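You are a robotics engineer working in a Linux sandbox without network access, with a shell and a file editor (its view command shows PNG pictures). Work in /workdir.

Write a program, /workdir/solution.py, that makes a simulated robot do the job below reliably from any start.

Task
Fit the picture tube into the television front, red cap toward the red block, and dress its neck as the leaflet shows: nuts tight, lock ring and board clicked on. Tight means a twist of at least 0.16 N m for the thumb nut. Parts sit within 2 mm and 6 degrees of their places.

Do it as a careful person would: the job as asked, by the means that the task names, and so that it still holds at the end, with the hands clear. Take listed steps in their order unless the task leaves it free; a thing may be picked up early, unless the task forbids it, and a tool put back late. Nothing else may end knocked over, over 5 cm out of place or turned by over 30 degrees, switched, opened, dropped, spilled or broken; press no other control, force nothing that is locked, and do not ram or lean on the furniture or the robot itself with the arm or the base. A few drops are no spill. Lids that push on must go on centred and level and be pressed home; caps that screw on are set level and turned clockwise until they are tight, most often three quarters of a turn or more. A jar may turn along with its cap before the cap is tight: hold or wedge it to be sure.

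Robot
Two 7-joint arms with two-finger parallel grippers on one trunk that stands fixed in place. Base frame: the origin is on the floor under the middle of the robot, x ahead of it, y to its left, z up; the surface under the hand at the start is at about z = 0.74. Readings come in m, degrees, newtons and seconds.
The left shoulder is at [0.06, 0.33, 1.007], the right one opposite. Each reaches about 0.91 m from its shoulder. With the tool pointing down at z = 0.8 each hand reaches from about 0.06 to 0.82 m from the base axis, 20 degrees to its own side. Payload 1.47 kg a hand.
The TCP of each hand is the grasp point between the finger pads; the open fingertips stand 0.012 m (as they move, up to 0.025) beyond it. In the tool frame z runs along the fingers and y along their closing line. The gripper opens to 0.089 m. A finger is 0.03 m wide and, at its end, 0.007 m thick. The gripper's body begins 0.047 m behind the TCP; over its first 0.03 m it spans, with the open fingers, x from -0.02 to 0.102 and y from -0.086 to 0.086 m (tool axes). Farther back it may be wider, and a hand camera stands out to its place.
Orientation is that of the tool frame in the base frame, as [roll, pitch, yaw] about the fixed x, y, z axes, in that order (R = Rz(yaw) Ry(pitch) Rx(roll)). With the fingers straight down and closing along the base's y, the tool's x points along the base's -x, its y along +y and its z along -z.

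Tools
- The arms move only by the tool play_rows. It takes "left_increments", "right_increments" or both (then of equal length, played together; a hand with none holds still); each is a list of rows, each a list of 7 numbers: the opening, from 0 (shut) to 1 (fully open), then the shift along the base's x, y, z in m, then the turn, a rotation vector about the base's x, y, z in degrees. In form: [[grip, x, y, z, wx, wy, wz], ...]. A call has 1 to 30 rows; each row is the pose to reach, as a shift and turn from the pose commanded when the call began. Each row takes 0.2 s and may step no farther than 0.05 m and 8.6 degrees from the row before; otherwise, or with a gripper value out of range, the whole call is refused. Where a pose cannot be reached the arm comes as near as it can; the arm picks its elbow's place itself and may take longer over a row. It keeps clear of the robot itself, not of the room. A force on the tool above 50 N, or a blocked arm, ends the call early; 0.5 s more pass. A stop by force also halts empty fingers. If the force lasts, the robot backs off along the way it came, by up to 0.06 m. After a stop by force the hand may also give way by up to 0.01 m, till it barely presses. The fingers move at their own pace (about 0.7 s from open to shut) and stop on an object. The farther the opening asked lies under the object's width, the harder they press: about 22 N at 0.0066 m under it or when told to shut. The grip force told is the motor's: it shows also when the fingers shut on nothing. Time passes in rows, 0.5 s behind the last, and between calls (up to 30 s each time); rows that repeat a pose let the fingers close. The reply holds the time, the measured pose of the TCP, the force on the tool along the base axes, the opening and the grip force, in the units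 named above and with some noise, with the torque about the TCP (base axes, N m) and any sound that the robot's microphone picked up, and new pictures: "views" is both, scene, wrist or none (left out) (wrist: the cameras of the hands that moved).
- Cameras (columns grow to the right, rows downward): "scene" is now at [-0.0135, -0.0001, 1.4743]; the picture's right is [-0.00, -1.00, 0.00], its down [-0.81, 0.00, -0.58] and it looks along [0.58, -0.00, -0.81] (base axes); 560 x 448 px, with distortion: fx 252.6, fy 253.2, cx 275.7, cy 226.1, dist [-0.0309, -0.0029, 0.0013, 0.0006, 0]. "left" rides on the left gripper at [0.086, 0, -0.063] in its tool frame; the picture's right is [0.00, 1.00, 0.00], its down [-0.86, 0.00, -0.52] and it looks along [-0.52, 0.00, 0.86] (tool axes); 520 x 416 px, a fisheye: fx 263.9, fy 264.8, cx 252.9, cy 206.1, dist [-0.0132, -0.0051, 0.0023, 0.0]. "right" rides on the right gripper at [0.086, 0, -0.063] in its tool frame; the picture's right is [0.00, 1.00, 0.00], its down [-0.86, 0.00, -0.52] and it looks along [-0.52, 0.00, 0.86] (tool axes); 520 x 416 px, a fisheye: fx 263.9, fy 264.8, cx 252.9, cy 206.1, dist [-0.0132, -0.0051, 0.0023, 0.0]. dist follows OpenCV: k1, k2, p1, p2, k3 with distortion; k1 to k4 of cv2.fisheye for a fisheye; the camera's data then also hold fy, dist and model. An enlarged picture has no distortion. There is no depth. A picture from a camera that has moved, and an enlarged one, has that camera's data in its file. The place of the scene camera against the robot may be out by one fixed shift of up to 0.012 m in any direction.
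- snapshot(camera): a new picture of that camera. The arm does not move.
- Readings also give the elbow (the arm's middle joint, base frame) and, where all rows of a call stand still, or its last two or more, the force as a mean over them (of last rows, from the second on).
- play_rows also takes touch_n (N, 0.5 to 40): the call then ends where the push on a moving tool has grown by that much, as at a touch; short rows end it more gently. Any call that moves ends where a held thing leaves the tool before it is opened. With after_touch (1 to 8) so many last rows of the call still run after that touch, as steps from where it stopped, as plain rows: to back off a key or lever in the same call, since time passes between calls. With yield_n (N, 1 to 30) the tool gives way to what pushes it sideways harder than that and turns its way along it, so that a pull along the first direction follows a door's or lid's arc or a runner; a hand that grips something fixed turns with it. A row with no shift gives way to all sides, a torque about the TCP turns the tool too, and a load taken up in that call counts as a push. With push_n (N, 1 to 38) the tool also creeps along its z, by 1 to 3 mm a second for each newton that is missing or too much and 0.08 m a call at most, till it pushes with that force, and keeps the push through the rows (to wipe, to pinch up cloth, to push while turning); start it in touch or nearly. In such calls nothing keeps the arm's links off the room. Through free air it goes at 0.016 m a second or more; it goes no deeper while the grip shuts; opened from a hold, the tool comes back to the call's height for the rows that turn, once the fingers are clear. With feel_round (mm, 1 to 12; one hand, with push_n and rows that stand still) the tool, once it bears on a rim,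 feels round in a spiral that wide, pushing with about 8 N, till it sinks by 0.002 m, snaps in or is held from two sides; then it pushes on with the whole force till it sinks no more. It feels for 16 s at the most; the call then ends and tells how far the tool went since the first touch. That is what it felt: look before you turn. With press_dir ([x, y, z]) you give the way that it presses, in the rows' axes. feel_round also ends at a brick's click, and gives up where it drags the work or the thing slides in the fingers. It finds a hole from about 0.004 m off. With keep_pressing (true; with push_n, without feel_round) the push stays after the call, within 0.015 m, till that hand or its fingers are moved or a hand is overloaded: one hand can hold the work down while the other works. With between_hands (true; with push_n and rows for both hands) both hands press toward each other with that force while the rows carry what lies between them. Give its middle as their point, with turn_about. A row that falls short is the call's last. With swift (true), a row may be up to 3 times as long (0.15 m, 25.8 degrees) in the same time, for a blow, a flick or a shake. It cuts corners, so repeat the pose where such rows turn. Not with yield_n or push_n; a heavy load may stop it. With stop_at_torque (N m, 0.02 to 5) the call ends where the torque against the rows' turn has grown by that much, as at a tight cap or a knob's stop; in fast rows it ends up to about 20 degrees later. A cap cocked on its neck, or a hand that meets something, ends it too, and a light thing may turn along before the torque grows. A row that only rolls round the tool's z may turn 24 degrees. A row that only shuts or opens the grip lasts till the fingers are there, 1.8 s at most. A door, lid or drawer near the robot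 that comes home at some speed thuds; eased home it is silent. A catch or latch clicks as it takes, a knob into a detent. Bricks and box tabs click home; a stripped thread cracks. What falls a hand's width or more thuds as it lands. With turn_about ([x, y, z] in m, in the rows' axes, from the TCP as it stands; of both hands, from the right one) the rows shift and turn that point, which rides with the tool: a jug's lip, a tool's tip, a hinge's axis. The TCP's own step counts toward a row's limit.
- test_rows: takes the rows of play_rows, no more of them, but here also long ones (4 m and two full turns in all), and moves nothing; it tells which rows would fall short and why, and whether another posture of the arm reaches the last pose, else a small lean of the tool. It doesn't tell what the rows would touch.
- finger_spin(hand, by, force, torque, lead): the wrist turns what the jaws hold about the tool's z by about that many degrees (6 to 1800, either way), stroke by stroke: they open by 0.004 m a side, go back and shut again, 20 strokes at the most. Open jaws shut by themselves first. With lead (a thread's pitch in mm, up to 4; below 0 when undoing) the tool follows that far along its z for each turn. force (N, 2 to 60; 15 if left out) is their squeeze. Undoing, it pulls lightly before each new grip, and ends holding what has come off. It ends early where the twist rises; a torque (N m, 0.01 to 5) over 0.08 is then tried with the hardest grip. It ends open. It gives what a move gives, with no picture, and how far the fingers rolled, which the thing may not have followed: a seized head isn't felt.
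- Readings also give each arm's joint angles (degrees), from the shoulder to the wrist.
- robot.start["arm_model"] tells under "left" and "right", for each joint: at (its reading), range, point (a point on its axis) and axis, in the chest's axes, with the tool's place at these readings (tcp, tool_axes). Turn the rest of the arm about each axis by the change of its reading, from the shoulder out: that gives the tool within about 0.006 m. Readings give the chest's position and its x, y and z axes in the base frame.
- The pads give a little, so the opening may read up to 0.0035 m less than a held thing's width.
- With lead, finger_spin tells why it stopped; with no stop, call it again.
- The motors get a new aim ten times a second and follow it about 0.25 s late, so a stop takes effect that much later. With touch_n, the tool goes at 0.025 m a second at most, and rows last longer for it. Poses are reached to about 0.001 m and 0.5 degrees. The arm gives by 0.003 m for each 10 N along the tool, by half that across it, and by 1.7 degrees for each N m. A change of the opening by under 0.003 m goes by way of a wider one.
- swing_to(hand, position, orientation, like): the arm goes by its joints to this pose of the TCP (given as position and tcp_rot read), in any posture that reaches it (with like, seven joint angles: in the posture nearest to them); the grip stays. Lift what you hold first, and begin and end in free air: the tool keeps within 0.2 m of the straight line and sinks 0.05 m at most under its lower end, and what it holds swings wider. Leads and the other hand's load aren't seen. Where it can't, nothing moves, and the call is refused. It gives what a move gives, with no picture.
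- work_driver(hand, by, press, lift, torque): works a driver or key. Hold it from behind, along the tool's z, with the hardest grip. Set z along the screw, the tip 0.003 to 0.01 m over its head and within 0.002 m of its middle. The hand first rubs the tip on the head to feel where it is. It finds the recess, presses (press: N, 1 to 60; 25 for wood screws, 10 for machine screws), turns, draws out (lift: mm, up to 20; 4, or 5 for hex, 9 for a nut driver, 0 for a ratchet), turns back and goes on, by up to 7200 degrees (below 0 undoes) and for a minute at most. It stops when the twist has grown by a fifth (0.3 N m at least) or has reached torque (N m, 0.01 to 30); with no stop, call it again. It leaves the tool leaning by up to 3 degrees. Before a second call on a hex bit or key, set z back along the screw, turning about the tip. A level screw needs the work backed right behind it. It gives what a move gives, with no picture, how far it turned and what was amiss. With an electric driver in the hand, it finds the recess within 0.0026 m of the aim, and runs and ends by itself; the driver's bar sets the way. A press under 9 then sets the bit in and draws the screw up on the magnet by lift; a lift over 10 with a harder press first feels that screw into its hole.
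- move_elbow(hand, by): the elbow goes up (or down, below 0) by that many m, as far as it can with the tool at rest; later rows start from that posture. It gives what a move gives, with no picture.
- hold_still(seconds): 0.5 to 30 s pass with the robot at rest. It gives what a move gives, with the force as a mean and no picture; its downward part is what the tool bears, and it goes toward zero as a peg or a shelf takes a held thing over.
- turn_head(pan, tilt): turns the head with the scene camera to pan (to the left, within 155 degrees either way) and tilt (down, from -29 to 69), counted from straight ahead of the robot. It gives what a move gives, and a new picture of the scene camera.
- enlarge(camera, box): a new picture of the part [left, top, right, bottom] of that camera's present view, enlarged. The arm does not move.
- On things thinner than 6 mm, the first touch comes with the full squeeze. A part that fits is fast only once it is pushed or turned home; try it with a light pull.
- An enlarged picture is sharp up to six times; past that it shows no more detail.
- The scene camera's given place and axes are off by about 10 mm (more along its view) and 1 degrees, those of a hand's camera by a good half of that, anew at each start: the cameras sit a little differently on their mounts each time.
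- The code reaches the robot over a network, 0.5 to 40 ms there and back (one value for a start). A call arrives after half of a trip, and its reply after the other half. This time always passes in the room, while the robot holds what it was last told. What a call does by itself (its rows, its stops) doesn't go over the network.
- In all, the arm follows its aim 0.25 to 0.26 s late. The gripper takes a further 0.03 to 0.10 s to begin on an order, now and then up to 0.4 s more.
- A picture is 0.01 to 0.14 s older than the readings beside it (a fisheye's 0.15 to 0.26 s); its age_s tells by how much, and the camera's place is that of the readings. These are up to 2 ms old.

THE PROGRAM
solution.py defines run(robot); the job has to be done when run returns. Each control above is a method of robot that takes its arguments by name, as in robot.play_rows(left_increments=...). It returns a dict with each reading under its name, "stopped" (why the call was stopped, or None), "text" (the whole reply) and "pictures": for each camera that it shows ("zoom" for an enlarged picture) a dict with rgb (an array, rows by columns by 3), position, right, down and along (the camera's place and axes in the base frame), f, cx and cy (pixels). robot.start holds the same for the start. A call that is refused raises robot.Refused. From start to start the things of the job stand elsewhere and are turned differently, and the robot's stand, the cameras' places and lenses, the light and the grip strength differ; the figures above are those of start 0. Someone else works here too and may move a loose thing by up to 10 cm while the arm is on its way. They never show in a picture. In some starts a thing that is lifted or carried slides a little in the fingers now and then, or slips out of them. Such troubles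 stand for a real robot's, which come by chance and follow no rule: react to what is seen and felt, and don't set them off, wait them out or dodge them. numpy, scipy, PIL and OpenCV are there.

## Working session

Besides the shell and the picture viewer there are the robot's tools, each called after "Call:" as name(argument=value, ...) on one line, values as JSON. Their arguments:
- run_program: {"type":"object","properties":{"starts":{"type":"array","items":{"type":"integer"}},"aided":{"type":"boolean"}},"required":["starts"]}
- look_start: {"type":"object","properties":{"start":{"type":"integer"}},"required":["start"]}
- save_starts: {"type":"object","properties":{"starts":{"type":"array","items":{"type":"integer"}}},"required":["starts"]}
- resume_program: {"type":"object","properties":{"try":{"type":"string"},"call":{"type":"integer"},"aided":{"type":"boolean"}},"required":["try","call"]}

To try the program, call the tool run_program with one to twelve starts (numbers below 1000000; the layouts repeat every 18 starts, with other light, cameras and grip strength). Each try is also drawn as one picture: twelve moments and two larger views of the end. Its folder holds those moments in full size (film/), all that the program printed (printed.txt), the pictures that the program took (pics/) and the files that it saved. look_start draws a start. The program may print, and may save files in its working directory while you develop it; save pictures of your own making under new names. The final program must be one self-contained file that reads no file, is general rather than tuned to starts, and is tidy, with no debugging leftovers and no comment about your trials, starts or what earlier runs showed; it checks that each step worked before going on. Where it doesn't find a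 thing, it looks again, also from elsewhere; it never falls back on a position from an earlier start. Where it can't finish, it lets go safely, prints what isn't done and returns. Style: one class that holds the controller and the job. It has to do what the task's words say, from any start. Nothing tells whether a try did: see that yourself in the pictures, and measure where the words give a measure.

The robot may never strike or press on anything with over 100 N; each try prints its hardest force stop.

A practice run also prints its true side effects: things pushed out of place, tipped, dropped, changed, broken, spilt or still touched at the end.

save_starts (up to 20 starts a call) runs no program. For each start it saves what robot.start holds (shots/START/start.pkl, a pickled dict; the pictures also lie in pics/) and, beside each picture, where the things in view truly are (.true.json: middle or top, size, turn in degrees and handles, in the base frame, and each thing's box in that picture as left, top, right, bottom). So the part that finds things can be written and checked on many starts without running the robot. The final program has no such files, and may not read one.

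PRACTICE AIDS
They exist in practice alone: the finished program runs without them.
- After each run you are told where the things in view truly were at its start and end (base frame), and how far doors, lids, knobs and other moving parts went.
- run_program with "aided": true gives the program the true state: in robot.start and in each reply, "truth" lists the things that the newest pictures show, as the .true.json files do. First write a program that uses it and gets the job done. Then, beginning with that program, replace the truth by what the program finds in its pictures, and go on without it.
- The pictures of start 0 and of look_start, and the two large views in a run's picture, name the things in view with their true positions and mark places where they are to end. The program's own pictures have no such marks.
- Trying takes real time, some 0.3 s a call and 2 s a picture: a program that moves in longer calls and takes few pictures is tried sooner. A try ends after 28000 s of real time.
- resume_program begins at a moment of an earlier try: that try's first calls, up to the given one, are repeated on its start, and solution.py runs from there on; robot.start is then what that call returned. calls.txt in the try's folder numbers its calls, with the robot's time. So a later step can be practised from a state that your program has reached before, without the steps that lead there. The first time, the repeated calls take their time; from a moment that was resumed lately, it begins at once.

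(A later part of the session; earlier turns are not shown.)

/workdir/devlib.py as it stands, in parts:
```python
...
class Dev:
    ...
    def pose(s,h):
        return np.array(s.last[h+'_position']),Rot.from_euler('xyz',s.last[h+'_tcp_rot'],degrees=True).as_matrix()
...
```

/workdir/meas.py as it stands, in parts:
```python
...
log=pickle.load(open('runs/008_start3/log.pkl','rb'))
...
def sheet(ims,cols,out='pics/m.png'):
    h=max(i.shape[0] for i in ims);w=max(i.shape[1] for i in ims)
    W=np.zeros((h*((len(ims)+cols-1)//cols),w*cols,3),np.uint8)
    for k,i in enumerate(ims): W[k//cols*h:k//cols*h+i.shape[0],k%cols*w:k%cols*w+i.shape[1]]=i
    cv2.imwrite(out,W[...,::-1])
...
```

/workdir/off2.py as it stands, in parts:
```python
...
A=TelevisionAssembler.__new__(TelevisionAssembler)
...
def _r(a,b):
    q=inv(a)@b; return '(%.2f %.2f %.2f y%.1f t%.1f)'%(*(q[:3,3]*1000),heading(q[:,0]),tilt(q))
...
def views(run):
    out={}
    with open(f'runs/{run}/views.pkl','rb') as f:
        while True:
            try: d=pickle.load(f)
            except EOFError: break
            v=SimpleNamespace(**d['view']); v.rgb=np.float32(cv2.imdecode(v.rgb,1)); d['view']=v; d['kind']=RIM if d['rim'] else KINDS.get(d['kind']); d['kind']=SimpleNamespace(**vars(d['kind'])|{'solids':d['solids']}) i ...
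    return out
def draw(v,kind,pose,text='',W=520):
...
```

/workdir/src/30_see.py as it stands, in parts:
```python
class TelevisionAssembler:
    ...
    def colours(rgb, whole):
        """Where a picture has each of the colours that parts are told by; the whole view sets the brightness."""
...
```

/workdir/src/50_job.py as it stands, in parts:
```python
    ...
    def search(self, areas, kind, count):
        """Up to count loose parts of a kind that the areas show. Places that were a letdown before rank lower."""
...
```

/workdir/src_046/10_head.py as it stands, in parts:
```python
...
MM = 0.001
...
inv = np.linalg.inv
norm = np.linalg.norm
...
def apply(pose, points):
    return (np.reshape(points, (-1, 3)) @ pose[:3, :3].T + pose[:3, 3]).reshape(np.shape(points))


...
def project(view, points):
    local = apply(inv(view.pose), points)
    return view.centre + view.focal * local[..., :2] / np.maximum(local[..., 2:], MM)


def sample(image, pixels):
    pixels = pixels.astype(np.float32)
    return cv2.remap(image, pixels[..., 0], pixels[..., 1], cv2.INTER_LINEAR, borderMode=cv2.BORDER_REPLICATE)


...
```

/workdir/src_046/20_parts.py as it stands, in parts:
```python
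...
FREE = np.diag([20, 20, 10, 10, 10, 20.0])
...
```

View /workdir/pics/m.png

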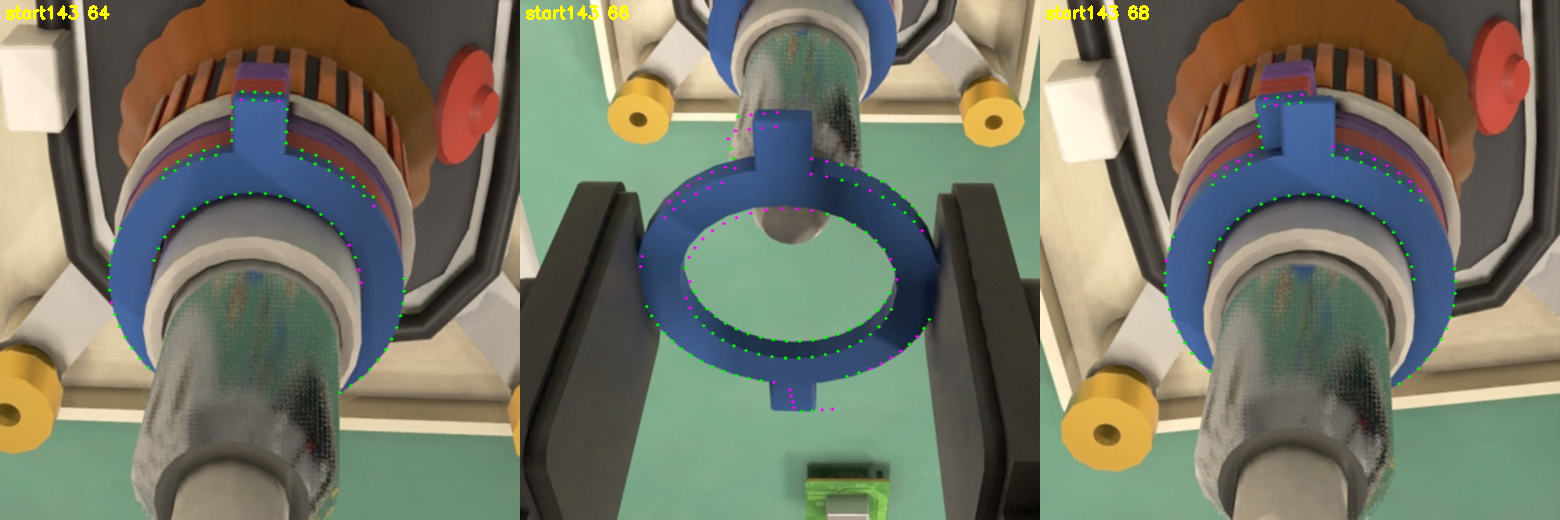

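```bash
cd /workdir && python - <<'EOF'
import re,glob
n=0
for f in sorted(glob.glob('runs/0[234][0-9]_*/log.txt')):
    if f[5:8]<'029': continue
    for l in open(f):
        m=re.search(r'see#(\d+) (.*) sc \S+ kept (\(.*?\)) (\S+) free \((\S+) (\S+) (\S+) y(\S+) t(\S+)\) (\S+) (FREE)?',l)
        if m and not m[11]:
            n+=1
            if float(m[10])>float(m[4])+0.1 or abs(float(m[8]))>1.5: print(f[5:-8],l[9:].rstrip()[:150])
print(n)
EOF
cat > t48.py <<'EOF'
from off2 import *
import glob
def over(view,kind,pose):
    eye=apply(inv(pose),view.pose[:3,3])/MM
    angles=np.radians(np.arange(-45,45.1,.5))
    pts=np.c_[25.5*np.sign(eye[0])*np.cos(angles),25.5*np.sin(angles),np.full(len(angles),3)]
    own=A.colours(sample(view.rgb,project(view,apply(pose,pts[None]*MM))),view.rgb)[kind.paint[0][0]][0]
    s=6*eye[1]/eye[2]
    return [0.5*(own&(pts[:,1]<-3.5+min(0,s))).sum(),0.5*(own&(pts[:,1]>3.5+max(0,s))).sum(),own[abs(pts[:,1])<3.5].mean(),s]
R=[]
for r in sorted(glob.glob('runs/0[234][0-9]_*/views.pkl')):
    if r[5:8]<'025': continue
    for d in views(r[5:-10]).values():
        if d.kind.name in('red ring','blue ring','purple ring') and d.kind.solids and not d.held:
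            o=over(d.view,d.kind,d.pose); R.append(o)
            if max(o[:2])>1.6 or o[2]<.85: print(r[5:-10],d.n,d.kind.name,np.array(o),_r(d.guess,d.pose) if 0 else '')
print(len(R),np.percentile(R,[5,50,95],axis=0))
EOF
python t48.py
```

```text
029_start81 see#39 yoke sc 0.80 kept (-0.40 -0.24 -0.00 y-0.0 t0.0) 0.67 free (0.04 0.08 0.47 y-0.0 t0.3) 0.79  @ 466.1 13.2 945.4 y-0.5 t0.2
029_start81 see#77 lock ring sc 1.39 kept (0.43 0.99 -0.00 y0.0 t0.0) 0.57 free (-0.08 -0.85 0.78 y-0.1 t1.9) 0.83  @ 466.5 14.6 947.9 y-151.0 t0.2
029_start83 see#73 red ring sc 1.57 kept (0.15 -0.00 0.00 y-0.0 t0.0) 0.60 free (0.13 -0.04 0.32 y0.0 t0.7) 0.89  @ 463.0 21.9 945.7 y90.4 t0.1
029_start83 see#85 spacer sc 1.46 kept (0.68 -0.28 0.00 y-0.0 t0.0) 0.66 free (-0.02 0.22 0.05 y0.0 t1.6) 0.94  @ 464.6 21.1 947.2 y30.2 t0.4
029_start86 see#52 purple ring sc 1.49 kept (-0.32 -0.02 0.00 y-0.1 t0.0) 0.63 free (0.52 0.07 0.59 y0.0 t1.5) 0.92  @ 512.6 74.6 945.5 y88.5 t0.1
029_start86 see#54 purple ring sc 0.94 kept (-0.14 -0.08 0.00 y0.1 t0.0) 0.46 free (0.53 -0.23 5.86 y-0.4 t17.9) 0.67  @ 511.4 74.6 867.9 y88.9 t0.0
029_start86 see#64 blue ring sc 1.59 kept (-0.26 0.05 0.00 y-0.3 t0.0) 0.77 free (0.32 -0.05 0.41 y0.0 t1.3) 0.91  @ 511.9 73.5 947.2 y88.6 t0.1
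029_start86 see#70 blue ring sc 1.03 kept (-0.30 0.64 0.00 y-0.3 t0.0) 0.51 free (6.19 -0.93 15.07 y-0.3 t24.0) 0.63  @ 510.9 74.1 879.9 y88.5 t0.0
029_start89 see#37 coil sc 1.04 kept (-0.28 0.59 -0.00 y-1.0 t0.0) 0.78 free (-0.07 0.26 0.03 y0.7 t0.4) 0.90  @ 328.4 85.3 781.3 y178.9 t0.3
029_start89 see#68 blue ring sc 1.03 kept (-0.41 -0.60 0.00 y-0.1 t0.0) 0.87 free (-0.65 0.02 -0.78 y14.1 t1.4) 0.55  @ 505.4 169.5 879.6 y-90.7 t0.0
030_start100 see#39 coil sc 0.88 kept (0.49 0.13 -0.00 y1.0 t0.0) 0.67 free (-0.02 0.51 0.56 y0.1 t0.1) 0.88  @ 448.6 16.6 781.3 y-179.6 t0.1
030_start100 see#40 coil sc 0.44 kept (0.12 -0.01 -0.00 y-0.4 t0.0) 0.72 free (-0.27 0.80 0.75 y-0.5 t0.4) 0.88  @ 597.7 71.4 946.1 y-90.8 t0.1
030_start100 see#64 red ring sc 1.03 kept (0.06 -0.08 0.00 y1.9 t0.0) 0.52 free (0.61 -0.28 0.11 y1.3 t4.6) 0.66  @ 613.9 64.1 873.8 y91.8 t0.0
030_start90 see#37 coil sc 1.58 kept (0.65 -1.26 0.00 y-0.1 t0.0) 0.64 free (0.02 0.04 0.41 y0.0 t0.4) 0.78  @ 448.9 52.6 780.7 y85.7 t0.0
030_start90 see#39 coil sc 1.52 kept (0.09 -0.93 0.00 y-0.1 t0.0) 0.61 free (0.26 0.14 0.78 y0.1 t0.3) 0.81  @ 448.8 52.6 780.7 y85.7 t0.0
030_start90 see#42 yoke sc 0.79 kept (-0.19 -0.44 -0.00 y0.0 t0.0) 0.37 free (0.13 0.65 0.62 y0.0 t0.6) 0.69  @ 448.1 50.7 945.9 y25.7 t0.4
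030_start90 see#44 yoke sc 0.77 kept (0.15 -0.24 -0.00 y0.0 t0.0) 0.57 free (0.18 0.36 0.43 y0.0 t0.3) 0.71  @ 446.7 52.2 945.8 y25.9 t0.4
030_start90 see#48 purple ring sc 1.48 kept (-0.45 -0.31 0.00 y0.7 t0.0) 0.64 free (0.42 0.08 0.54 y0.0 t1.5) 0.84  @ 447.0 52.4 945.3 y86.1 t0.0
030_start90 see#54 purple ring sc 0.93 kept (-1.34 -0.32 0.00 y-0.1 t0.0) 0.58 free (0.74 -0.36 4.83 y0.1 t11.3) 0.70  @ 447.9 51.4 867.7 y85.7 t0.0
030_start90 see#62 red ring sc 0.91 kept (-1.48 -0.42 0.00 y-0.3 t0.0) 0.53 free (7.04 -1.92 21.33 y3.2 t30.7) 0.59  @ 447.8 51.1 873.7 y85.5 t0.0
030_start93 see#68 blue ring sc 1.01 kept (-0.98 0.53 0.00 y0.5 t0.0) 0.43 free (4.02 0.07 10.16 y-0.0 t19.1) 0.60  @ 465.6 13.2 876.7 y90.6 t0.0
030_start93 see#76 spacer sc 1.55 kept (-0.16 -0.41 0.00 y0.0 t0.0) 0.86 free (0.09 0.21 0.25 y-0.0 t0.8) 0.98  @ 464.4 14.7 946.0 y29.8 t0.3
030_start94 see#51 purple ring sc 0.92 kept (-0.76 0.25 0.00 y0.5 t0.0) 0.51 free (-0.67 -0.17 2.84 y17.0 t14.1) 0.68  @ 516.3 175.0 868.0 y-89.9 t0.0
030_start94 see#77 board sc 1.32 kept (13.53 -7.08 0.00 y0.2 t0.0) 0.65 free (-0.04 0.18 -0.41 y0.0 t0.9) 0.79  @ 492.7 573.7 747.0 y-89.8 t0.0
030_start97 see#34 coil sc 1.01 kept (-0.13 0.62 -0.00 y-0.4 t0.0) 0.72 free (0.01 0.31 0.37 y0.4 t0.2) 0.92  @ 593.1 -312.9 781.3 y-84.2 t0.1
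030_start97 see#37 coil sc 1.52 kept (-0.30 -0.72 0.00 y-0.4 t0.0) 0.64 free (-0.03 0.17 0.56 y0.0 t0.3) 0.82  @ 464.4 15.8 780.8 y-90.6 t0.0
030_start97 see#55 red ring sc 1.57 kept (-0.52 0.10 0.00 y-0.2 t0.0) 0.69 free (0.68 -0.06 0.78 y0.0 t0.6) 0.91  @ 466.2 15.9 944.8 y89.4 t0.1
030_start98 see#90 purple ring sc 1.49 kept (1.34 -0.26 0.01 y2.6 t0.0) 0.64 free (0.04 -0.04 0.24 y0.2 t1.0) 0.88  @ 463.7 166.5 945.6 y92.4 t0.3
030_start98 see#96 red ring sc 0.96 kept (-0.20 0.67 0.00 y-0.1 t0.0) 0.77 free (-0.07 -0.01 -0.40 y16.6 t0.8) 0.73  @ 462.3 165.2 871.1 y89.7 t0.0
030_start98 see#110 spacer sc 1.54 kept (-0.61 -1.48 0.00 y-0.0 t0.0) 0.87 free (0.18 0.35 0.40 y0.0 t1.3) 0.99  @ 462.3 163.8 945.8 y-0.1 t0.0
030_start98 see#117 board sc 1.45 kept (-2.74 3.27 0.00 y-0.4 t0.0) 0.83 free (0.09 0.32 0.34 y0.0 t0.6) 0.94  @ 443.7 566.0 746.8 y-90.4 t0.0
031_start14 see#63 purple ring sc 0.97 kept (-1.67 1.02 0.00 y-3.1 t0.0) 0.59 free (0.53 0.01 0.67 y5.3 t1.0) 0.75  @ 509.5 73.8 864.8 y86.8 t0.0
031_start14 see#88 purple ring sc 1.54 kept (-0.11 -0.02 -0.00 y0.1 t0.0) 0.65 free (0.17 0.00 -0.01 y0.0 t1.4) 0.92  @ 509.8 76.3 947.1 y-90.1 t0.3
031_start9 see#12 board sc 1.33 kept (-0.12 -0.01 0.00 y-0.0 t0.0) 0.81 free (0.08 0.31 0.18 y-0.0 t0.6) 0.94  @ 445.3 415.2 747.0 y-90.1 t0.0
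031_start9 see#87 purple ring sc 0.93 kept (1.20 0.36 0.00 y-1.3 t0.0) 0.40 free (-1.00 -0.08 0.71 y0.6 t4.1) 0.55  @ 465.4 17.4 868.2 y88.7 t0.0
032_start102 see#36 coil sc 0.62 kept (0.58 -0.09 -0.00 y0.5 t0.0) 0.79 free (-0.24 0.48 0.74 y-0.1 t0.3) 0.91  @ 654.8 -376.6 778.8 y-71.8 t0.2
032_start102 see#66 red ring sc 1.56 kept (0.81 -0.06 -0.00 y-0.2 t0.0) 0.71 free (0.34 -0.08 0.47 y0.0 t1.2) 0.88  @ 566.0 66.7 945.8 y89.2 t0.3
032_start102 see#68 red ring sc 0.97 kept (-0.14 0.22 0.00 y0.2 t0.0) 0.75 free (-0.21 0.04 -0.39 y11.2 t0.6) 0.64  @ 565.6 65.2 873.8 y89.6 t0.0
032_start103 see#35 coil sc 1.18 kept (-0.71 0.61 0.08 y-0.0 t0.0) 0.59 free (-0.01 0.22 -0.30 y-0.0 t0.6) 0.78  @ 613.3 -242.5 781.4 y-157.1 t4.8
032_start103 see#67 purple ring sc 1.43 kept (-0.49 0.22 0.00 y0.1 t0.0) 0.56 free (0.82 0.06 0.75 y0.0 t1.6) 0.85  @ 476.8 171.5 943.7 y63.8 t0.1
032_start105 see#37 coil sc 1.08 kept (0.06 0.08 0.00 y-0.1 t0.0) 0.73 free (-0.02 0.50 0.08 y0.3 t0.5) 0.86  @ 493.5 57.9 946.7 y57.8 t0.3
032_start105 see#43 yoke sc 0.80 kept (-0.21 0.23 0.00 y0.0 t0.0) 0.60 free (0.62 -0.18 0.37 y0.0 t0.6) 0.74  @ 496.0 57.3 945.4 y27.4 t0.2
032_start105 see#51 purple ring sc 1.51 kept (-0.50 0.21 0.00 y0.2 t0.0) 0.68 free (0.30 -0.02 0.33 y0.1 t1.4) 0.86  @ 492.6 56.5 946.2 y57.3 t0.0
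032_start105 see#65 blue ring sc 1.00 kept (-0.62 0.38 0.00 y0.2 t0.0) 0.55 free (6.22 -0.56 15.64 y0.2 t21.9) 0.72  @ 493.7 57.6 876.4 y57.7 t0.0
032_start106 see#42 coil sc 1.00 kept (0.02 -0.44 0.00 y-1.2 t0.0) 0.73 free (-0.15 1.02 0.59 y1.2 t0.7) 0.89  @ 291.5 24.9 782.7 y178.7 t0.2
032_start106 see#43 coil sc 1.22 kept (0.31 0.01 0.00 y0.7 t0.0) 0.55 free (-0.21 1.13 0.44 y-0.2 t0.5) 0.81  @ 451.4 102.0 948.7 y135.6 t0.4
032_start106 see#47 yoke sc 0.81 kept (-0.17 0.50 -0.00 y-0.0 t0.0) 0.60 free (-0.22 -0.35 0.55 y0.0 t0.2) 0.75  @ 449.3 102.3 946.3 y14.4 t0.2
032_start106 see#57 purple ring sc 0.86 kept (-1.38 -0.17 0.00 y0.1 t0.0) 0.67 free (0.78 0.01 0.70 y0.0 t1.2) 0.94  @ 450.7 103.0 946.2 y-45.4 t0.2
032_start106 see#59 purple ring sc 0.80 kept (-0.01 -0.02 0.00 y-0.1 t0.0) 0.68 free (0.78 0.00 0.68 y0.0 t1.2) 0.93  @ 451.4 102.7 946.2 y-45.5 t0.4
032_start106 see#61 purple ring sc 0.87 kept (-0.35 -0.26 0.00 y-0.6 t0.0) 0.48 free (-1.65 -0.37 0.60 y0.6 t14.6) 0.65  @ 451.3 102.1 868.1 y-46.0 t0.0
032_start109 see#14 picture tube sc 0.92 kept (0.10 0.46 0.00 y-0.1 t0.0) 0.77 free (0.24 0.11 -0.58 y0.1 t0.3) 0.88  @ 563.7 16.3 779.6 y-89.7 t0.2
032_start109 see#22 thumb nut sc 1.49 kept (-0.05 0.03 0.00 y0.2 t0.0) 0.69 free (-1.12 0.19 -0.38 y-0.1 t2.5) 0.90  @ 631.4 -67.4 792.8 y-29.8 t0.2
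032_start109 see#39 coil sc 1.68 kept (1.01 -0.12 0.00 y0.4 t0.0) 0.65 free (-0.05 -3.04 0.18 y-0.1 t0.4) 0.91  @ 651.8 -388.3 747.1 y-147.2 t0.0
032_start109 see#43 coil sc 1.57 kept (1.04 0.46 0.00 y0.2 t0.0) 0.70 free (-0.07 0.27 0.73 y-0.0 t0.2) 0.87  @ 565.3 16.7 780.9 y-89.4 t0.0
032_start109 see#45 yoke sc 0.76 kept (-0.22 -0.51 0.00 y0.0 t0.0) 0.45 free (0.57 0.41 0.66 y0.0 t0.3) 0.74  @ 563.9 18.8 945.2 y0.4 t0.2
032_start109 see#51 purple ring sc 0.97 kept (-1.24 0.01 0.00 y-0.6 t0.0) 0.62 free (1.21 0.15 1.83 y4.4 t4.0) 0.55  @ 565.2 17.1 864.9 y89.7 t0.0
032_start109 see#53 purple ring sc 1.55 kept (-0.13 -0.09 -0.00 y-0.3 t0.0) 0.70 free (0.38 0.02 0.38 y-0.0 t1.5) 0.85  @ 565.3 19.9 946.7 y90.0 t0.3
032_start109 see#71 blue ring sc 1.02 kept (-0.91 0.23 0.00 y0.5 t0.0) 0.43 free (-0.14 -0.03 -0.97 y0.2 t2.7) 0.57  @ 565.0 17.4 879.9 y90.8 t0.0
032_start110 see#53 purple ring sc 0.98 kept (-0.12 -0.14 0.00 y-0.6 t0.0) 0.62 free (-1.87 0.35 -1.89 y0.0 t7.8) 0.78  @ 514.7 66.3 864.8 y89.4 t0.0
032_start110 see#67 blue ring sc 1.55 kept (-0.42 -0.06 -0.00 y-0.3 t0.0) 0.67 free (0.14 0.05 0.17 y0.0 t1.6) 0.85  @ 514.9 67.1 945.9 y89.7 t0.2
034_start129 see#38 coil sc 1.54 kept (-0.43 0.28 0.00 y-0.2 t0.0) 0.68 free (-0.04 0.08 0.64 y0.1 t0.4) 0.94  @ 568.9 -402.5 781.5 y64.8 t0.1
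034_start129 see#51 purple ring sc 0.94 kept (-1.00 -0.37 0.00 y-0.1 t0.0) 0.55 free (2.17 -0.44 7.95 y0.3 t11.1) 0.71  @ 466.2 11.9 864.7 y88.1 t0.0
034_start129 see#53 purple ring sc 1.46 kept (-0.13 -0.29 0.00 y-0.1 t0.0) 0.73 free (0.50 -0.06 0.63 y0.0 t1.3) 0.85  @ 467.8 13.3 947.6 y87.8 t0.2
034_start129 see#55 purple ring sc 0.92 kept (-0.65 0.79 0.00 y0.3 t0.0) 0.51 free (6.03 -0.50 8.57 y-5.3 t15.0) 0.56  @ 465.3 12.4 867.7 y88.5 t0.0
034_start129 see#59 red ring sc 0.94 kept (-0.38 0.26 0.00 y-6.4 t0.0) 0.55 free (-0.32 -0.09 -1.46 y7.3 t2.0) 0.63  @ 465.5 12.5 870.7 y81.8 t0.0
034_start129 see#65 red ring sc 0.93 kept (-0.71 0.00 0.00 y0.9 t0.0) 0.55 free (0.28 0.04 -0.75 y-0.1 t4.0) 0.66  @ 465.7 12.1 873.7 y89.1 t0.0
034_start130 see#57 purple ring sc 0.93 kept (-0.59 0.65 0.00 y0.8 t0.0) 0.47 free (-0.12 -0.15 -0.97 y0.8 t3.9) 0.62  @ 515.8 173.9 867.8 y-89.3 t0.0
034_start130 see#63 red ring sc 1.60 kept (-1.00 0.05 -0.00 y-10.6 t0.0) 0.66 free (0.29 -0.02 0.38 y-0.1 t1.4) 0.91  @ 514.5 174.8 947.0 y-100.5 t0.3
034_start130 see#65 red ring sc 0.92 kept (-0.21 0.46 0.00 y-0.1 t0.0) 0.37 free (0.17 -0.06 -0.68 y0.3 t2.7) 0.55  @ 515.3 173.7 873.8 y-90.3 t0.0
034_start130 see#67 red ring sc 1.15 kept (0.36 0.49 0.00 y-1.3 t0.0) 0.64 free (-1.13 -1.58 1.47 y1.7 t12.9) 0.65  @ 515.6 172.7 873.8 y-91.4 t0.0
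034_start130 see#69 blue ring sc 1.59 kept (0.08 -0.16 0.00 y-0.1 t0.0) 0.59 free (-0.49 0.07 -0.30 y-0.2 t1.5) 0.93  @ 517.2 173.2 945.8 y-89.9 t0.2
034_start130 see#71 blue ring sc 1.60 kept (0.03 0.05 0.00 y0.0 t0.0) 0.58 free (-0.55 0.06 -0.36 y-0.2 t1.5) 0.92  @ 515.0 174.8 945.8 y-89.9 t0.3
034_start130 see#83 lock ring sc 1.33 kept (0.06 -0.26 0.00 y0.0 t0.0) 0.73 free (-0.14 0.80 -0.76 y-0.2 t0.7) 0.86  @ 515.3 173.1 946.0 y30.1 t0.4
034_start131 see#66 red ring sc 0.97 kept (-0.54 0.56 0.00 y0.9 t0.0) 0.61 free (-1.31 -0.24 0.51 y18.4 t10.2) 0.62  @ 516.5 166.6 873.9 y-90.2 t0.0
034_start131 see#72 blue ring sc 1.59 kept (-0.16 -0.08 0.00 y0.3 t0.0) 0.80 free (0.00 0.04 -0.01 y0.0 t1.6) 0.91  @ 515.8 166.5 945.9 y-91.0 t0.1
034_start131 see#74 blue ring sc 1.04 kept (-0.62 0.54 0.00 y0.5 t0.0) 0.42 free (-0.50 -0.10 -1.41 y0.2 t2.4) 0.59  @ 516.5 166.6 879.9 y-90.6 t0.0
034_start131 see#80 lock ring sc 1.34 kept (-0.11 0.87 -0.00 y-0.0 t0.0) 0.77 free (0.10 -0.16 0.27 y0.0 t0.9) 0.89  @ 514.4 165.4 946.5 y28.7 t0.3
034_start132 see#38 coil sc 0.76 kept (0.15 0.13 0.00 y-0.4 t0.0) 0.69 free (0.06 0.33 0.64 y0.7 t0.6) 0.87  @ 610.1 -322.7 782.0 y-13.7 t0.1
034_start132 see#46 yoke sc 0.78 kept (0.02 -0.03 0.00 y-0.0 t0.0) 0.60 free (-0.04 -0.18 0.49 y0.0 t0.4) 0.74  @ 516.7 66.7 945.6 y-119.8 t0.3
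034_start132 see#52 purple ring sc 0.96 kept (-1.05 -0.20 0.00 y0.9 t0.0) 0.57 free (-1.62 0.20 -1.16 y12.4 t8.5) 0.60  @ 516.6 65.2 864.9 y90.7 t0.0
034_start132 see#58 red ring sc 1.56 kept (-0.42 -0.02 0.00 y0.1 t0.0) 0.68 free (0.63 0.07 0.78 y-0.0 t1.6) 0.93  @ 516.0 65.5 945.8 y89.5 t0.0
034_start132 see#83 board sc 1.48 kept (-0.09 0.10 0.00 y0.1 t0.0) 0.72 free (-0.52 0.26 -0.55 y-0.3 t0.9) 0.84  @ 506.9 477.8 746.1 y33.3 t0.0
034_start133 see#41 yoke sc 0.73 kept (-0.14 0.03 0.00 y0.0 t0.0) 0.71 free (0.29 0.12 0.51 y0.0 t0.1) 0.82  @ 468.7 16.5 946.6 y-0.5 t0.1
034_start133 see#47 purple ring sc 0.94 kept (-0.73 0.04 0.00 y-1.2 t0.0) 0.53 free (-1.99 -0.10 -2.62 y17.9 t6.8) 0.60  @ 468.5 14.4 865.3 y88.2 t0.0
034_start133 see#55 red ring sc 0.99 kept (-0.99 -0.03 0.00 y-0.5 t0.0) 0.45 free (3.26 0.76 9.48 y0.1 t14.6) 0.70  @ 468.7 14.0 871.3 y88.9 t0.0
034_start133 see#67 blue ring sc 1.03 kept (-0.26 0.20 0.00 y0.0 t0.0) 0.41 free (-0.53 -0.07 -1.84 y0.2 t2.0) 0.62  @ 468.4 14.9 880.3 y89.4 t0.0
034_start134 see#54 yoke sc 0.76 kept (0.15 -0.21 -0.00 y-0.0 t0.0) 0.66 free (-0.03 0.36 0.39 y-0.0 t0.0) 0.79  @ 465.4 166.3 947.2 y-0.2 t0.2
034_start134 see#76 blue ring sc 1.04 kept (-0.83 -0.35 0.00 y3.1 t0.0) 0.89 free (-0.09 0.03 -0.19 y4.6 t0.5) 0.88  @ 465.5 166.2 876.7 y93.0 t0.0
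036_start13 see#54 board sc 0.82 kept (0.04 -0.14 -0.00 y0.1 t0.0) 0.50 free (0.06 0.08 -0.31 y-0.1 t0.8) 0.75  @ 478.9 169.2 945.0 y-116.1 t0.1
036_start15 see#19 coil sc 1.24 kept (-0.73 -0.56 0.00 y-0.5 t0.0) 0.78 free (0.06 0.18 0.53 y-0.0 t0.4) 0.96  @ 583.7 -330.5 782.0 y72.6 t0.3
036_start15 see#21 coil sc 1.05 kept (0.80 0.34 0.08 y-0.6 t0.1) 0.78 free (-0.23 -0.62 -0.44 y0.8 t0.3) 0.92  @ 475.2 -212.0 787.1 y59.7 t5.4
036_start15 see#27 coil sc 1.51 kept (-0.56 0.09 0.00 y-0.0 t0.0) 0.59 free (-0.01 0.14 0.64 y-0.0 t0.4) 0.81  @ 495.1 59.2 780.9 y57.7 t0.0
036_start15 see#40 board sc 0.92 kept (-0.06 -0.02 0.00 y-0.1 t0.0) 0.59 free (1.61 3.19 -0.24 y-3.3 t2.9) 0.29  @ 495.3 60.6 944.8 y57.7 t0.3
036_start15 see#47 board sc 0.87 kept (0.02 0.25 0.00 y0.6 t0.0) 0.43 free (0.35 -0.38 0.34 y-1.2 t0.8) 0.70  @ 496.0 60.9 947.4 y58.3 t0.2
036_start15 see#51 board sc 0.93 kept (0.03 0.53 0.00 y0.1 t0.0) 0.41 free (0.01 -0.29 0.16 y-0.0 t0.8) 0.59  @ 495.5 61.3 945.0 y57.7 t0.2
036_start3 see#23 coil sc 1.17 kept (-0.49 0.08 -0.00 y-0.1 t0.0) 0.69 free (-0.07 -0.13 -0.52 y0.1 t0.2) 0.98  @ 568.8 -400.7 783.8 y65.4 t0.2
036_start7 see#21 coil sc 0.85 kept (-0.16 0.91 0.00 y0.3 t0.0) 0.71 free (0.23 -0.83 -0.64 y-0.5 t0.1) 0.85  @ 296.3 60.9 782.7 y4.6 t0.3
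036_start7 see#24 coil sc 0.77 kept (-0.15 0.05 0.00 y0.1 t0.0) 0.66 free (0.17 -0.33 -0.26 y-0.5 t0.6) 0.77  @ 465.2 15.3 947.4 y-89.6 t0.1
038_start15 see#14 picture tube sc 0.70 kept (-9.07 -22.92 0.00 y48.0 t0.0) 0.14 free (4.31 -0.62 9.36 y1.7 t7.7) 0.14  @ 456.2 -226.5 747.2 y-38.4 t0.0
038_start5 see#19 board sc 1.52 kept (9.67 -2.22 0.00 y0.9 t0.0) 0.78 free (-0.37 0.25 -0.49 y-0.5 t0.8) 0.89  @ 488.7 557.0 746.6 y86.8 t0.0
046_start141 see#41 coil sc 1.15 kept (0.29 -0.42 0.00 y0.1 t0.0) 0.64 free (-0.19 0.03 0.61 y0.1 t0.3) 0.93  @ 582.8 -329.6 781.6 y72.7 t0.0
046_start141 see#43 coil sc 1.21 kept (-0.07 -0.18 -0.00 y0.4 t0.0) 0.54 free (-0.03 0.98 0.56 y0.1 t0.3) 0.79  @ 374.5 167.2 781.6 y45.1 t0.1
046_start141 see#44 coil sc 1.07 kept (-0.09 0.12 0.00 y0.1 t0.0) 0.59 free (-0.08 1.15 0.48 y0.0 t0.4) 0.79  @ 495.1 59.5 945.5 y57.6 t0.2
046_start141 see#48 yoke sc 0.78 kept (-0.17 -0.60 -0.00 y-0.0 t0.0) 0.41 free (0.65 0.64 0.78 y0.0 t0.6) 0.79  @ 492.8 60.0 944.9 y-2.6 t0.1
046_start141 see#78 spacer sc 1.51 kept (0.44 0.92 -0.00 y-0.0 t0.0) 0.67 free (0.05 -0.09 0.15 y-0.0 t1.3) 1.00  @ 495.2 58.8 944.5 y27.6 t0.2
046_start142 see#35 coil sc 1.55 kept (-0.31 -0.66 0.00 y-0.4 t0.0) 0.83 free (0.10 0.13 0.38 y-0.0 t0.4) 0.93  @ 573.8 -247.0 781.8 y144.9 t0.3
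046_start142 see#38 coil sc 1.18 kept (-0.02 0.19 -0.00 y-0.3 t0.0) 0.66 free (-0.08 -0.49 -0.49 y-0.4 t0.4) 0.89  @ 449.7 100.8 947.7 y134.9 t0.1
046_start142 see#46 yoke sc 0.82 kept (-0.03 -0.03 -0.00 y-0.0 t0.0) 0.57 free (0.36 -0.12 0.59 y0.0 t0.2) 0.75  @ 448.8 101.4 947.1 y104.8 t0.1
046_start142 see#50 purple ring sc 1.26 kept (-0.17 -0.06 -0.00 y0.2 t0.0) 0.83 free (0.45 -0.05 0.46 y0.0 t1.0) 0.93  @ 446.7 101.0 946.6 y-44.5 t0.4
046_start142 see#74 blue ring sc 0.99 kept (-0.69 -0.29 0.00 y0.3 t0.0) 0.40 free (0.26 -0.04 -0.46 y0.2 t2.8) 0.60  @ 449.2 100.5 880.1 y135.3 t0.0
046_start142 see#78 spacer sc 1.45 kept (-0.40 -0.40 0.00 y-0.0 t0.0) 0.73 free (0.45 0.44 0.69 y0.0 t1.3) 0.98  @ 447.9 99.9 946.0 y14.9 t0.1
046_start143 see#37 coil sc 1.20 kept (-0.07 -0.10 -0.00 y0.6 t0.0) 0.61 free (0.30 1.05 0.53 y-0.4 t0.5) 0.74  @ 334.5 89.3 782.7 y-179.5 t0.3
046_start143 see#66 blue ring sc 1.61 kept (-0.71 -0.15 0.00 y7.4 t0.0) 0.67 free (1.05 0.05 0.76 y-7.2 t1.6) 0.94  @ 505.5 169.3 946.2 y-82.2 t0.1
046_start143 see#68 blue ring sc 1.04 kept (0.56 -0.19 0.00 y-0.5 t0.0) 0.82 free (-0.08 0.02 -0.20 y-6.9 t0.1) 0.82  @ 505.9 168.7 880.0 y-90.2 t0.0
046_start144 see#43 coil sc 1.15 kept (0.30 -0.13 -0.00 y0.4 t0.0) 0.66 free (0.04 0.84 0.50 y-0.4 t0.4) 0.84  @ 566.4 -336.2 780.8 y-153.1 t0.2
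046_start144 see#44 coil sc 1.20 kept (-0.15 0.03 0.00 y-0.1 t0.0) 0.64 free (0.23 0.99 0.52 y-0.6 t0.5) 0.84  @ 447.2 52.2 947.3 y85.4 t0.3
046_start144 see#72 blue ring sc 1.59 kept (-0.64 -0.24 0.00 y0.3 t0.0) 0.77 free (0.38 0.06 0.46 y-0.0 t1.4) 0.93  @ 447.9 55.2 945.2 y85.9 t0.3
046_start145 see#45 coil sc 0.88 kept (-0.02 0.05 -0.00 y-0.0 t0.0) 0.63 free (-0.18 -0.69 -0.46 y-0.1 t0.1) 0.76  @ 541.6 0.8 946.9 y-90.1 t0.2
046_start145 see#59 purple ring sc 0.95 kept (-0.67 -0.50 0.00 y-0.2 t0.0) 0.52 free (0.44 0.09 0.36 y0.5 t6.7) 0.67  @ 564.9 13.9 865.2 y89.6 t0.0
046_start145 see#63 purple ring sc 0.92 kept (-0.69 -0.23 0.00 y-0.1 t0.0) 0.43 free (10.60 -2.76 22.38 y7.0 t12.3) 0.59  @ 564.5 13.6 868.2 y89.7 t0.0
046_start145 see#79 blue ring sc 1.01 kept (-0.41 0.18 0.00 y-0.4 t0.0) 0.38 free (-0.27 0.02 -1.12 y-0.1 t2.0) 0.53  @ 564.0 13.8 880.2 y89.4 t0.0
046_start145 see#90 board sc 1.46 kept (4.51 -1.53 0.00 y-0.3 t0.0) 0.75 free (0.05 0.65 0.66 y0.3 t0.6) 0.91  @ 544.8 414.9 746.6 y-90.3 t0.0
046_start146 see#47 yoke sc 0.80 kept (-0.71 -0.16 0.00 y-0.0 t0.0) 0.62 free (0.33 -0.18 0.37 y0.0 t0.2) 0.78  @ 515.8 65.4 945.4 y-0.7 t0.4
046_start146 see#53 purple ring sc 0.95 kept (0.24 -0.26 0.00 y0.4 t0.0) 0.56 free (0.12 0.35 1.12 y-0.2 t7.4) 0.72  @ 514.8 64.6 864.9 y90.1 t0.0
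046_start146 see#71 blue ring sc 1.53 kept (-0.88 -0.07 -0.00 y0.0 t0.0) 0.72 free (0.79 -0.08 0.79 y0.0 t0.6) 0.91  @ 513.8 64.3 945.7 y89.6 t0.4
046_start146 see#73 blue ring sc 0.98 kept (0.62 0.04 0.00 y-1.1 t0.0) 0.81 free (-1.33 -0.19 -1.79 y16.1 t2.3) 0.68  @ 514.7 65.3 879.9 y88.6 t0.0
1603
026_start74 57 purple ring [0.   2.   0.97 0.06] 
026_start78 93 purple ring [0.   0.   0.   0.38] 
026_start78 95 purple ring [21.5  17.5   1.   -0.95] 
027_start5 80 purple ring [0.   2.   0.   0.22] 
027_start5 82 purple ring [0.  3.5 0.  2.5] 
027_start5 92 red ring [ 5.    0.    1.   -0.12] 
027_start5 114 red ring [ 5.    0.    0.   -0.05] 
027_start5 116 red ring [32.5   0.    0.    2.32] 
027_start5 119 red ring [ 4.5   0.    0.   -0.02] 
027_start5 121 red ring [34.5   0.    0.    2.34] 
027_start5 124 red ring [ 5.5   0.    0.   -0.08] 
028_start5 30 purple ring [15.5  0.   1.   0.2] 
030_start100 64 red ring [ 3.5   0.    1.   -0.02] 
031_start14 63 purple ring [0.   4.5  0.68 0.37] 
031_start14 92 purple ring [2.5  0.   1.   0.03] 
031_start9 87 purple ring [ 2.    0.    1.   -0.63] 
031_start9 89 purple ring [ 3.    0.    1.   -2.41] 
032_start103 73 red ring [ 2.    2.    1.   -0.12] 
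032_start106 65 red ring [ 1.5   3.    1.   -0.02] 
032_start110 61 red ring [ 0.    3.    1.   -1.04] 
034_start129 59 red ring [0.   6.   0.55 0.34] 
034_start129 61 red ring [ 0.   12.    1.   -1.96] 
034_start130 61 red ring [ 0.    2.    1.   -0.13] 
034_start130 67 red ring [25.5   1.5   0.97  2.59] 
034_start131 66 red ring [ 3.5   0.    1.   -0.01] 
034_start132 60 red ring [ 2.5   2.5   0.97 -0.18] 
034_start133 59 red ring [ 1.    2.5   1.   -0.06] 
034_start134 80 blue ring [0.   5.   1.   0.04] 
046_start141 64 red ring [3.5  0.   1.   0.12] 
046_start143 56 red ring [ 0.    2.    1.   -0.37] 
046_start143 60 red ring [ 1.5   2.    1.   -0.25] 
046_start143 68 blue ring [ 5.5   0.    1.   -0.63] 
218 [[ 0.    0.    0.94 -0.91]
 [ 0.    0.    1.    0.01]
 [ 3.5   2.    1.    0.44]]
```

```bash
cd /workdir && cat > t48.py <<'EOF'
from off2 import *
import glob
def over(view,kind,pose,T=0.3):
    eye=apply(inv(pose),view.pose[:3,3])/MM
    side=np.sign(eye[0]); shadow=6*side*eye[1]/eye[2]
    ys=np.arange(-14,14.1,0.25)
    pts=np.c_[side*np.sqrt(25**2-ys**2),side*ys,np.full(len(ys),3)]
    tone=np.log(sample(view.rgb,project(view,apply(pose,pts[None]*MM)))[0]+10)
    hue=tone-tone[:,1:2]
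    other=np.r_[-14,ys[norm(hue-hue[len(ys)//2],axis=1)>T],14]
    lo,hi=other[other<0].max(),other[other>0].min()
    return [np.degrees(max(0,-3.5+min(0,shadow)-lo)/25),np.degrees(max(0,hi-3.5-max(0,shadow))/25),shadow]
R=[];ims=[]
for r in sorted(glob.glob('runs/0[234][0-9]_*/views.pkl')):
    if r[5:8]<'029': continue
    for d in views(r[5:-10]).values():
        if d.kind.name in('red ring','blue ring','purple ring') and d.kind.solids and not d.held:
            o=over(d.view,d.kind,d.pose); R.append(o)
            if abs(o[1]-o[0])>1.5:
                print(r[5:-10],d.n,d.kind.name,np.array(o),np.array(over(d.view,d.kind,d.pose,.2)),np.array(over(d.view,d.kind,d.pose,.4)))
                if abs(o[1]-o[0])>2.5: ims.append(draw(d.view,d.kind,d.pose,f'{r[5:-10]} {d.n}',390))
print(len(R),np.percentile(R,[5,50,95],axis=0)); sheet(ims,4)
EOF
python t48.py
```

```text
029_start86 62 red ring [0.   1.65 0.03] [0.   1.65 0.03] [0.   1.65 0.03]
030_start100 64 red ring [ 3.39  0.   -0.02] [ 1.1   0.   -0.02] [ 3.39  0.   -0.02]
030_start94 51 purple ring [1.72 0.   0.13] [1.15 0.   0.13] [1.72 0.   0.13]
030_start97 49 purple ring [1.72 0.   0.18] [1.72 0.   0.18] [1.72 0.   0.18]
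031_start14 63 purple ring [0.   4.31 0.37] [0.   3.73 0.37] [0.   4.31 0.37]
031_start14 92 purple ring [ 0.    2.86 -0.03] [ 0.    2.29 -0.03] [ 0.    2.86 -0.03]
031_start9 87 purple ring [0.   2.56 0.63] [0.   0.   0.63] [0.   2.56 0.63]
031_start9 89 purple ring [0.   2.49 2.41] [0.   2.49 2.41] [0.   3.07 2.41]
032_start103 69 purple ring [1.72 0.   0.1 ] [1.15 0.   0.1 ] [1.72 0.   0.1 ]
032_start105 61 red ring [0.   1.71 0.26] [0.   1.13 0.26] [0.57 1.71 0.26]
034_start129 59 red ring [0.   6.11 0.34] [0.   5.53 0.34] [0.   6.11 0.34]
034_start130 67 red ring [0.   1.5  2.59] [0.   1.5  2.59] [0.   1.5  2.59]
034_start131 66 red ring [ 3.41  0.   -0.01] [ 2.84  0.   -0.01] [ 3.99  0.   -0.01]
034_start132 64 red ring [0.   2.01 0.12] [0.   1.44 0.12] [0.   2.01 0.12]
034_start133 59 red ring [ 1.57  0.   -0.06] [ 1.    0.   -0.06] [ 1.57  0.   -0.06]
034_start134 80 blue ring [0.   4.5  0.04] [0.   4.5  0.04] [0.   4.5  0.04]
046_start143 68 blue ring [ 5.43  0.   -0.63] [ 5.43  0.   -0.63] [ 5.43  0.57 -0.63]
181 [[ 0.    0.   -0.75]
 [ 0.    0.   -0.  ]
 [ 1.15  1.5   0.47]]
```

View /workdir/pics/m.png

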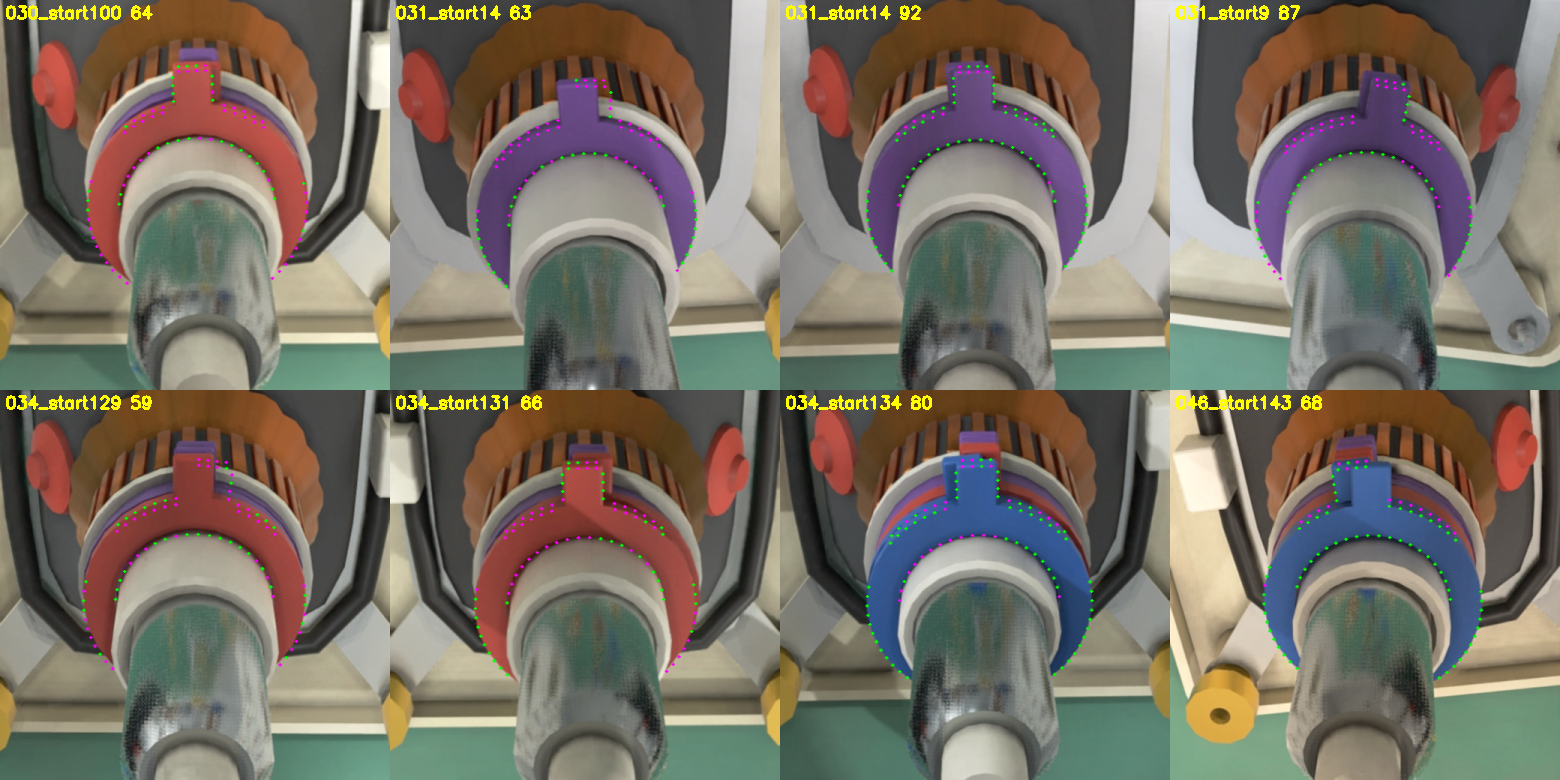

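```bash
cd /workdir && grep -B8 -A6 "see#76 " runs/034_start134/log.txt | cut -c1-170; grep -B8 -A2 "see#62 " runs/034_start131/log.txt | cut -c1-170; python off2.py 390 034_start134:73,74,76,78 034_start131:59,60,62 030_start100:60; cat runs/03[0-4]_*/log.txt runs/029_*/log.txt runs/046_*/log.txt | grep -B1 PLACED | grep -A1 " \(red\|blue\|purple\) ring" | grep -o "PLACED (.* y[-0-9.]*" | sed 's/.*y-\?//' | sort -n | tail -22 | tr '\n' ' '
```

```text
 984.4 ===== blue ring (0, 0, 130)
 984.4 plan blue ring right cost 0.22 tw -15>39 lean 0  0.0s
 990.4   see#73 blue ring sc 1.78 kept (-7.39 3.07 0.00 y-0.1 t0.0) 0.97 free (0.11 -0.00 0.15 y0.0 t0.2) 0.99  @ 415.5 -229.5 754.6 y-0.1 t0.0
 990.4 plan blue ring right cost 0.45 tw -16>39 lean 0  0.0s
1008.7   see#74 blue ring sc 1.52 kept (-1.15 0.13 0.00 y9.8 t0.0) 0.54 free (1.81 -0.73 2.32 y0.2 t3.1) 0.95 FREE @ 465.7 167.4 949.8 y100.0 t3.1
1008.7   load change (0.76 -0.28 2.32 y10.0 t3.1) w 40.4 F 25.4
1008.7   see#75 television front sc 0.00 kept (0.20 0.20 0.00 y-0.0 t0.0) 0.90 free (0.00 -0.00 0.00 y0.0 t0.0) 0.90 FREE @ 464.8 166.6 746.7 y-90.1 t0.0
1019.7   insert blue ring left -0.44 drop 7.2 clicked False F [0.0, 0.7, -0.9]
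1023.2   see#76 blue ring sc 1.04 kept (-0.83 -0.35 0.00 y3.1 t0.0) 0.89 free (-0.09 0.03 -0.19 y4.6 t0.5) 0.88  @ 465.5 166.2 876.7 y93.0 t0.0
1023.2   PLACED (-0.83 -0.35 0.00 y3.1 t0.0)
1023.2 ===== blue ring (0, 0, 133)
1023.2 plan blue ring right cost 0.35 tw -48>39 lean 0  0.0s
1028.8   see#77 blue ring sc 1.79 kept (-3.50 -2.03 0.00 y-0.0 t0.0) 1.00 free (-0.12 -0.00 -0.14 y-0.0 t0.3) 1.00  @ 340.1 -19.8 754.6 y-0.0 t0.0
1028.8 plan blue ring right cost 0.57 tw -48>39 lean 0  0.0s
1047.2   see#78 blue ring sc 1.52 kept (-0.32 -0.13 -0.00 y0.2 t0.0) 0.92 free (0.63 0.01 0.64 y-0.0 t0.6) 0.94  @ 465.1 167.2 945.2 y90.0 t0.1
 873.4 ===== red ring (0, 0, 124)
 873.4 plan red ring left cost 3.83 tw 41>-71 lean 0  0.0s
 879.5   see#59 red ring sc 1.81 kept (0.53 0.33 0.00 y-0.0 t0.0) 1.00 free (-0.23 -0.01 -0.34 y0.0 t0.1) 0.99  @ 465.4 -20.1 755.5 y-0.0 t0.0
 879.5 plan red ring left cost 3.52 tw 41>-71 lean 0  0.0s
 897.7   see#60 red ring sc 1.62 kept (0.03 -0.11 -0.00 y0.1 t0.0) 0.88 free (-0.19 -0.01 -0.22 y-0.0 t1.1) 0.92  @ 516.1 165.6 946.0 y-91.2 t0.2
 897.7   load change (0.03 -0.11 -0.00 y0.1 t0.0) w 40.8 F 24.4
 897.7   see#61 television front sc 0.00 kept (0.01 0.03 0.00 y0.0 t0.0) 0.92 free (-0.00 0.00 0.00 y0.0 t0.0) 0.92 FREE @ 515.6 165.6 746.9 y-91.1 t0.0
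 909.2   insert red ring left 0.57 drop 5.5 clicked False F [-0.2, -0.2, 0.4]
 912.6   see#62 red ring sc 1.01 kept (-0.84 -0.10 0.00 y0.1 t0.0) 0.66 free (-1.07 -0.20 -1.08 y1.0 t5.7) 0.66  @ 516.0 166.9 870.9 y-91.0 t0.0
 912.6   PLACED (-0.84 -0.10 0.00 y0.1 t0.0)
 912.6 ===== red ring (0, 0, 127)
1.0 1.0 1.0 1.0 1.1 1.1 1.1 1.1 1.2 1.2 1.3 1.3 1.6 1.7 1.7 1.8 1.9 2.3 2.6 3.1 3.1 6.4 
```

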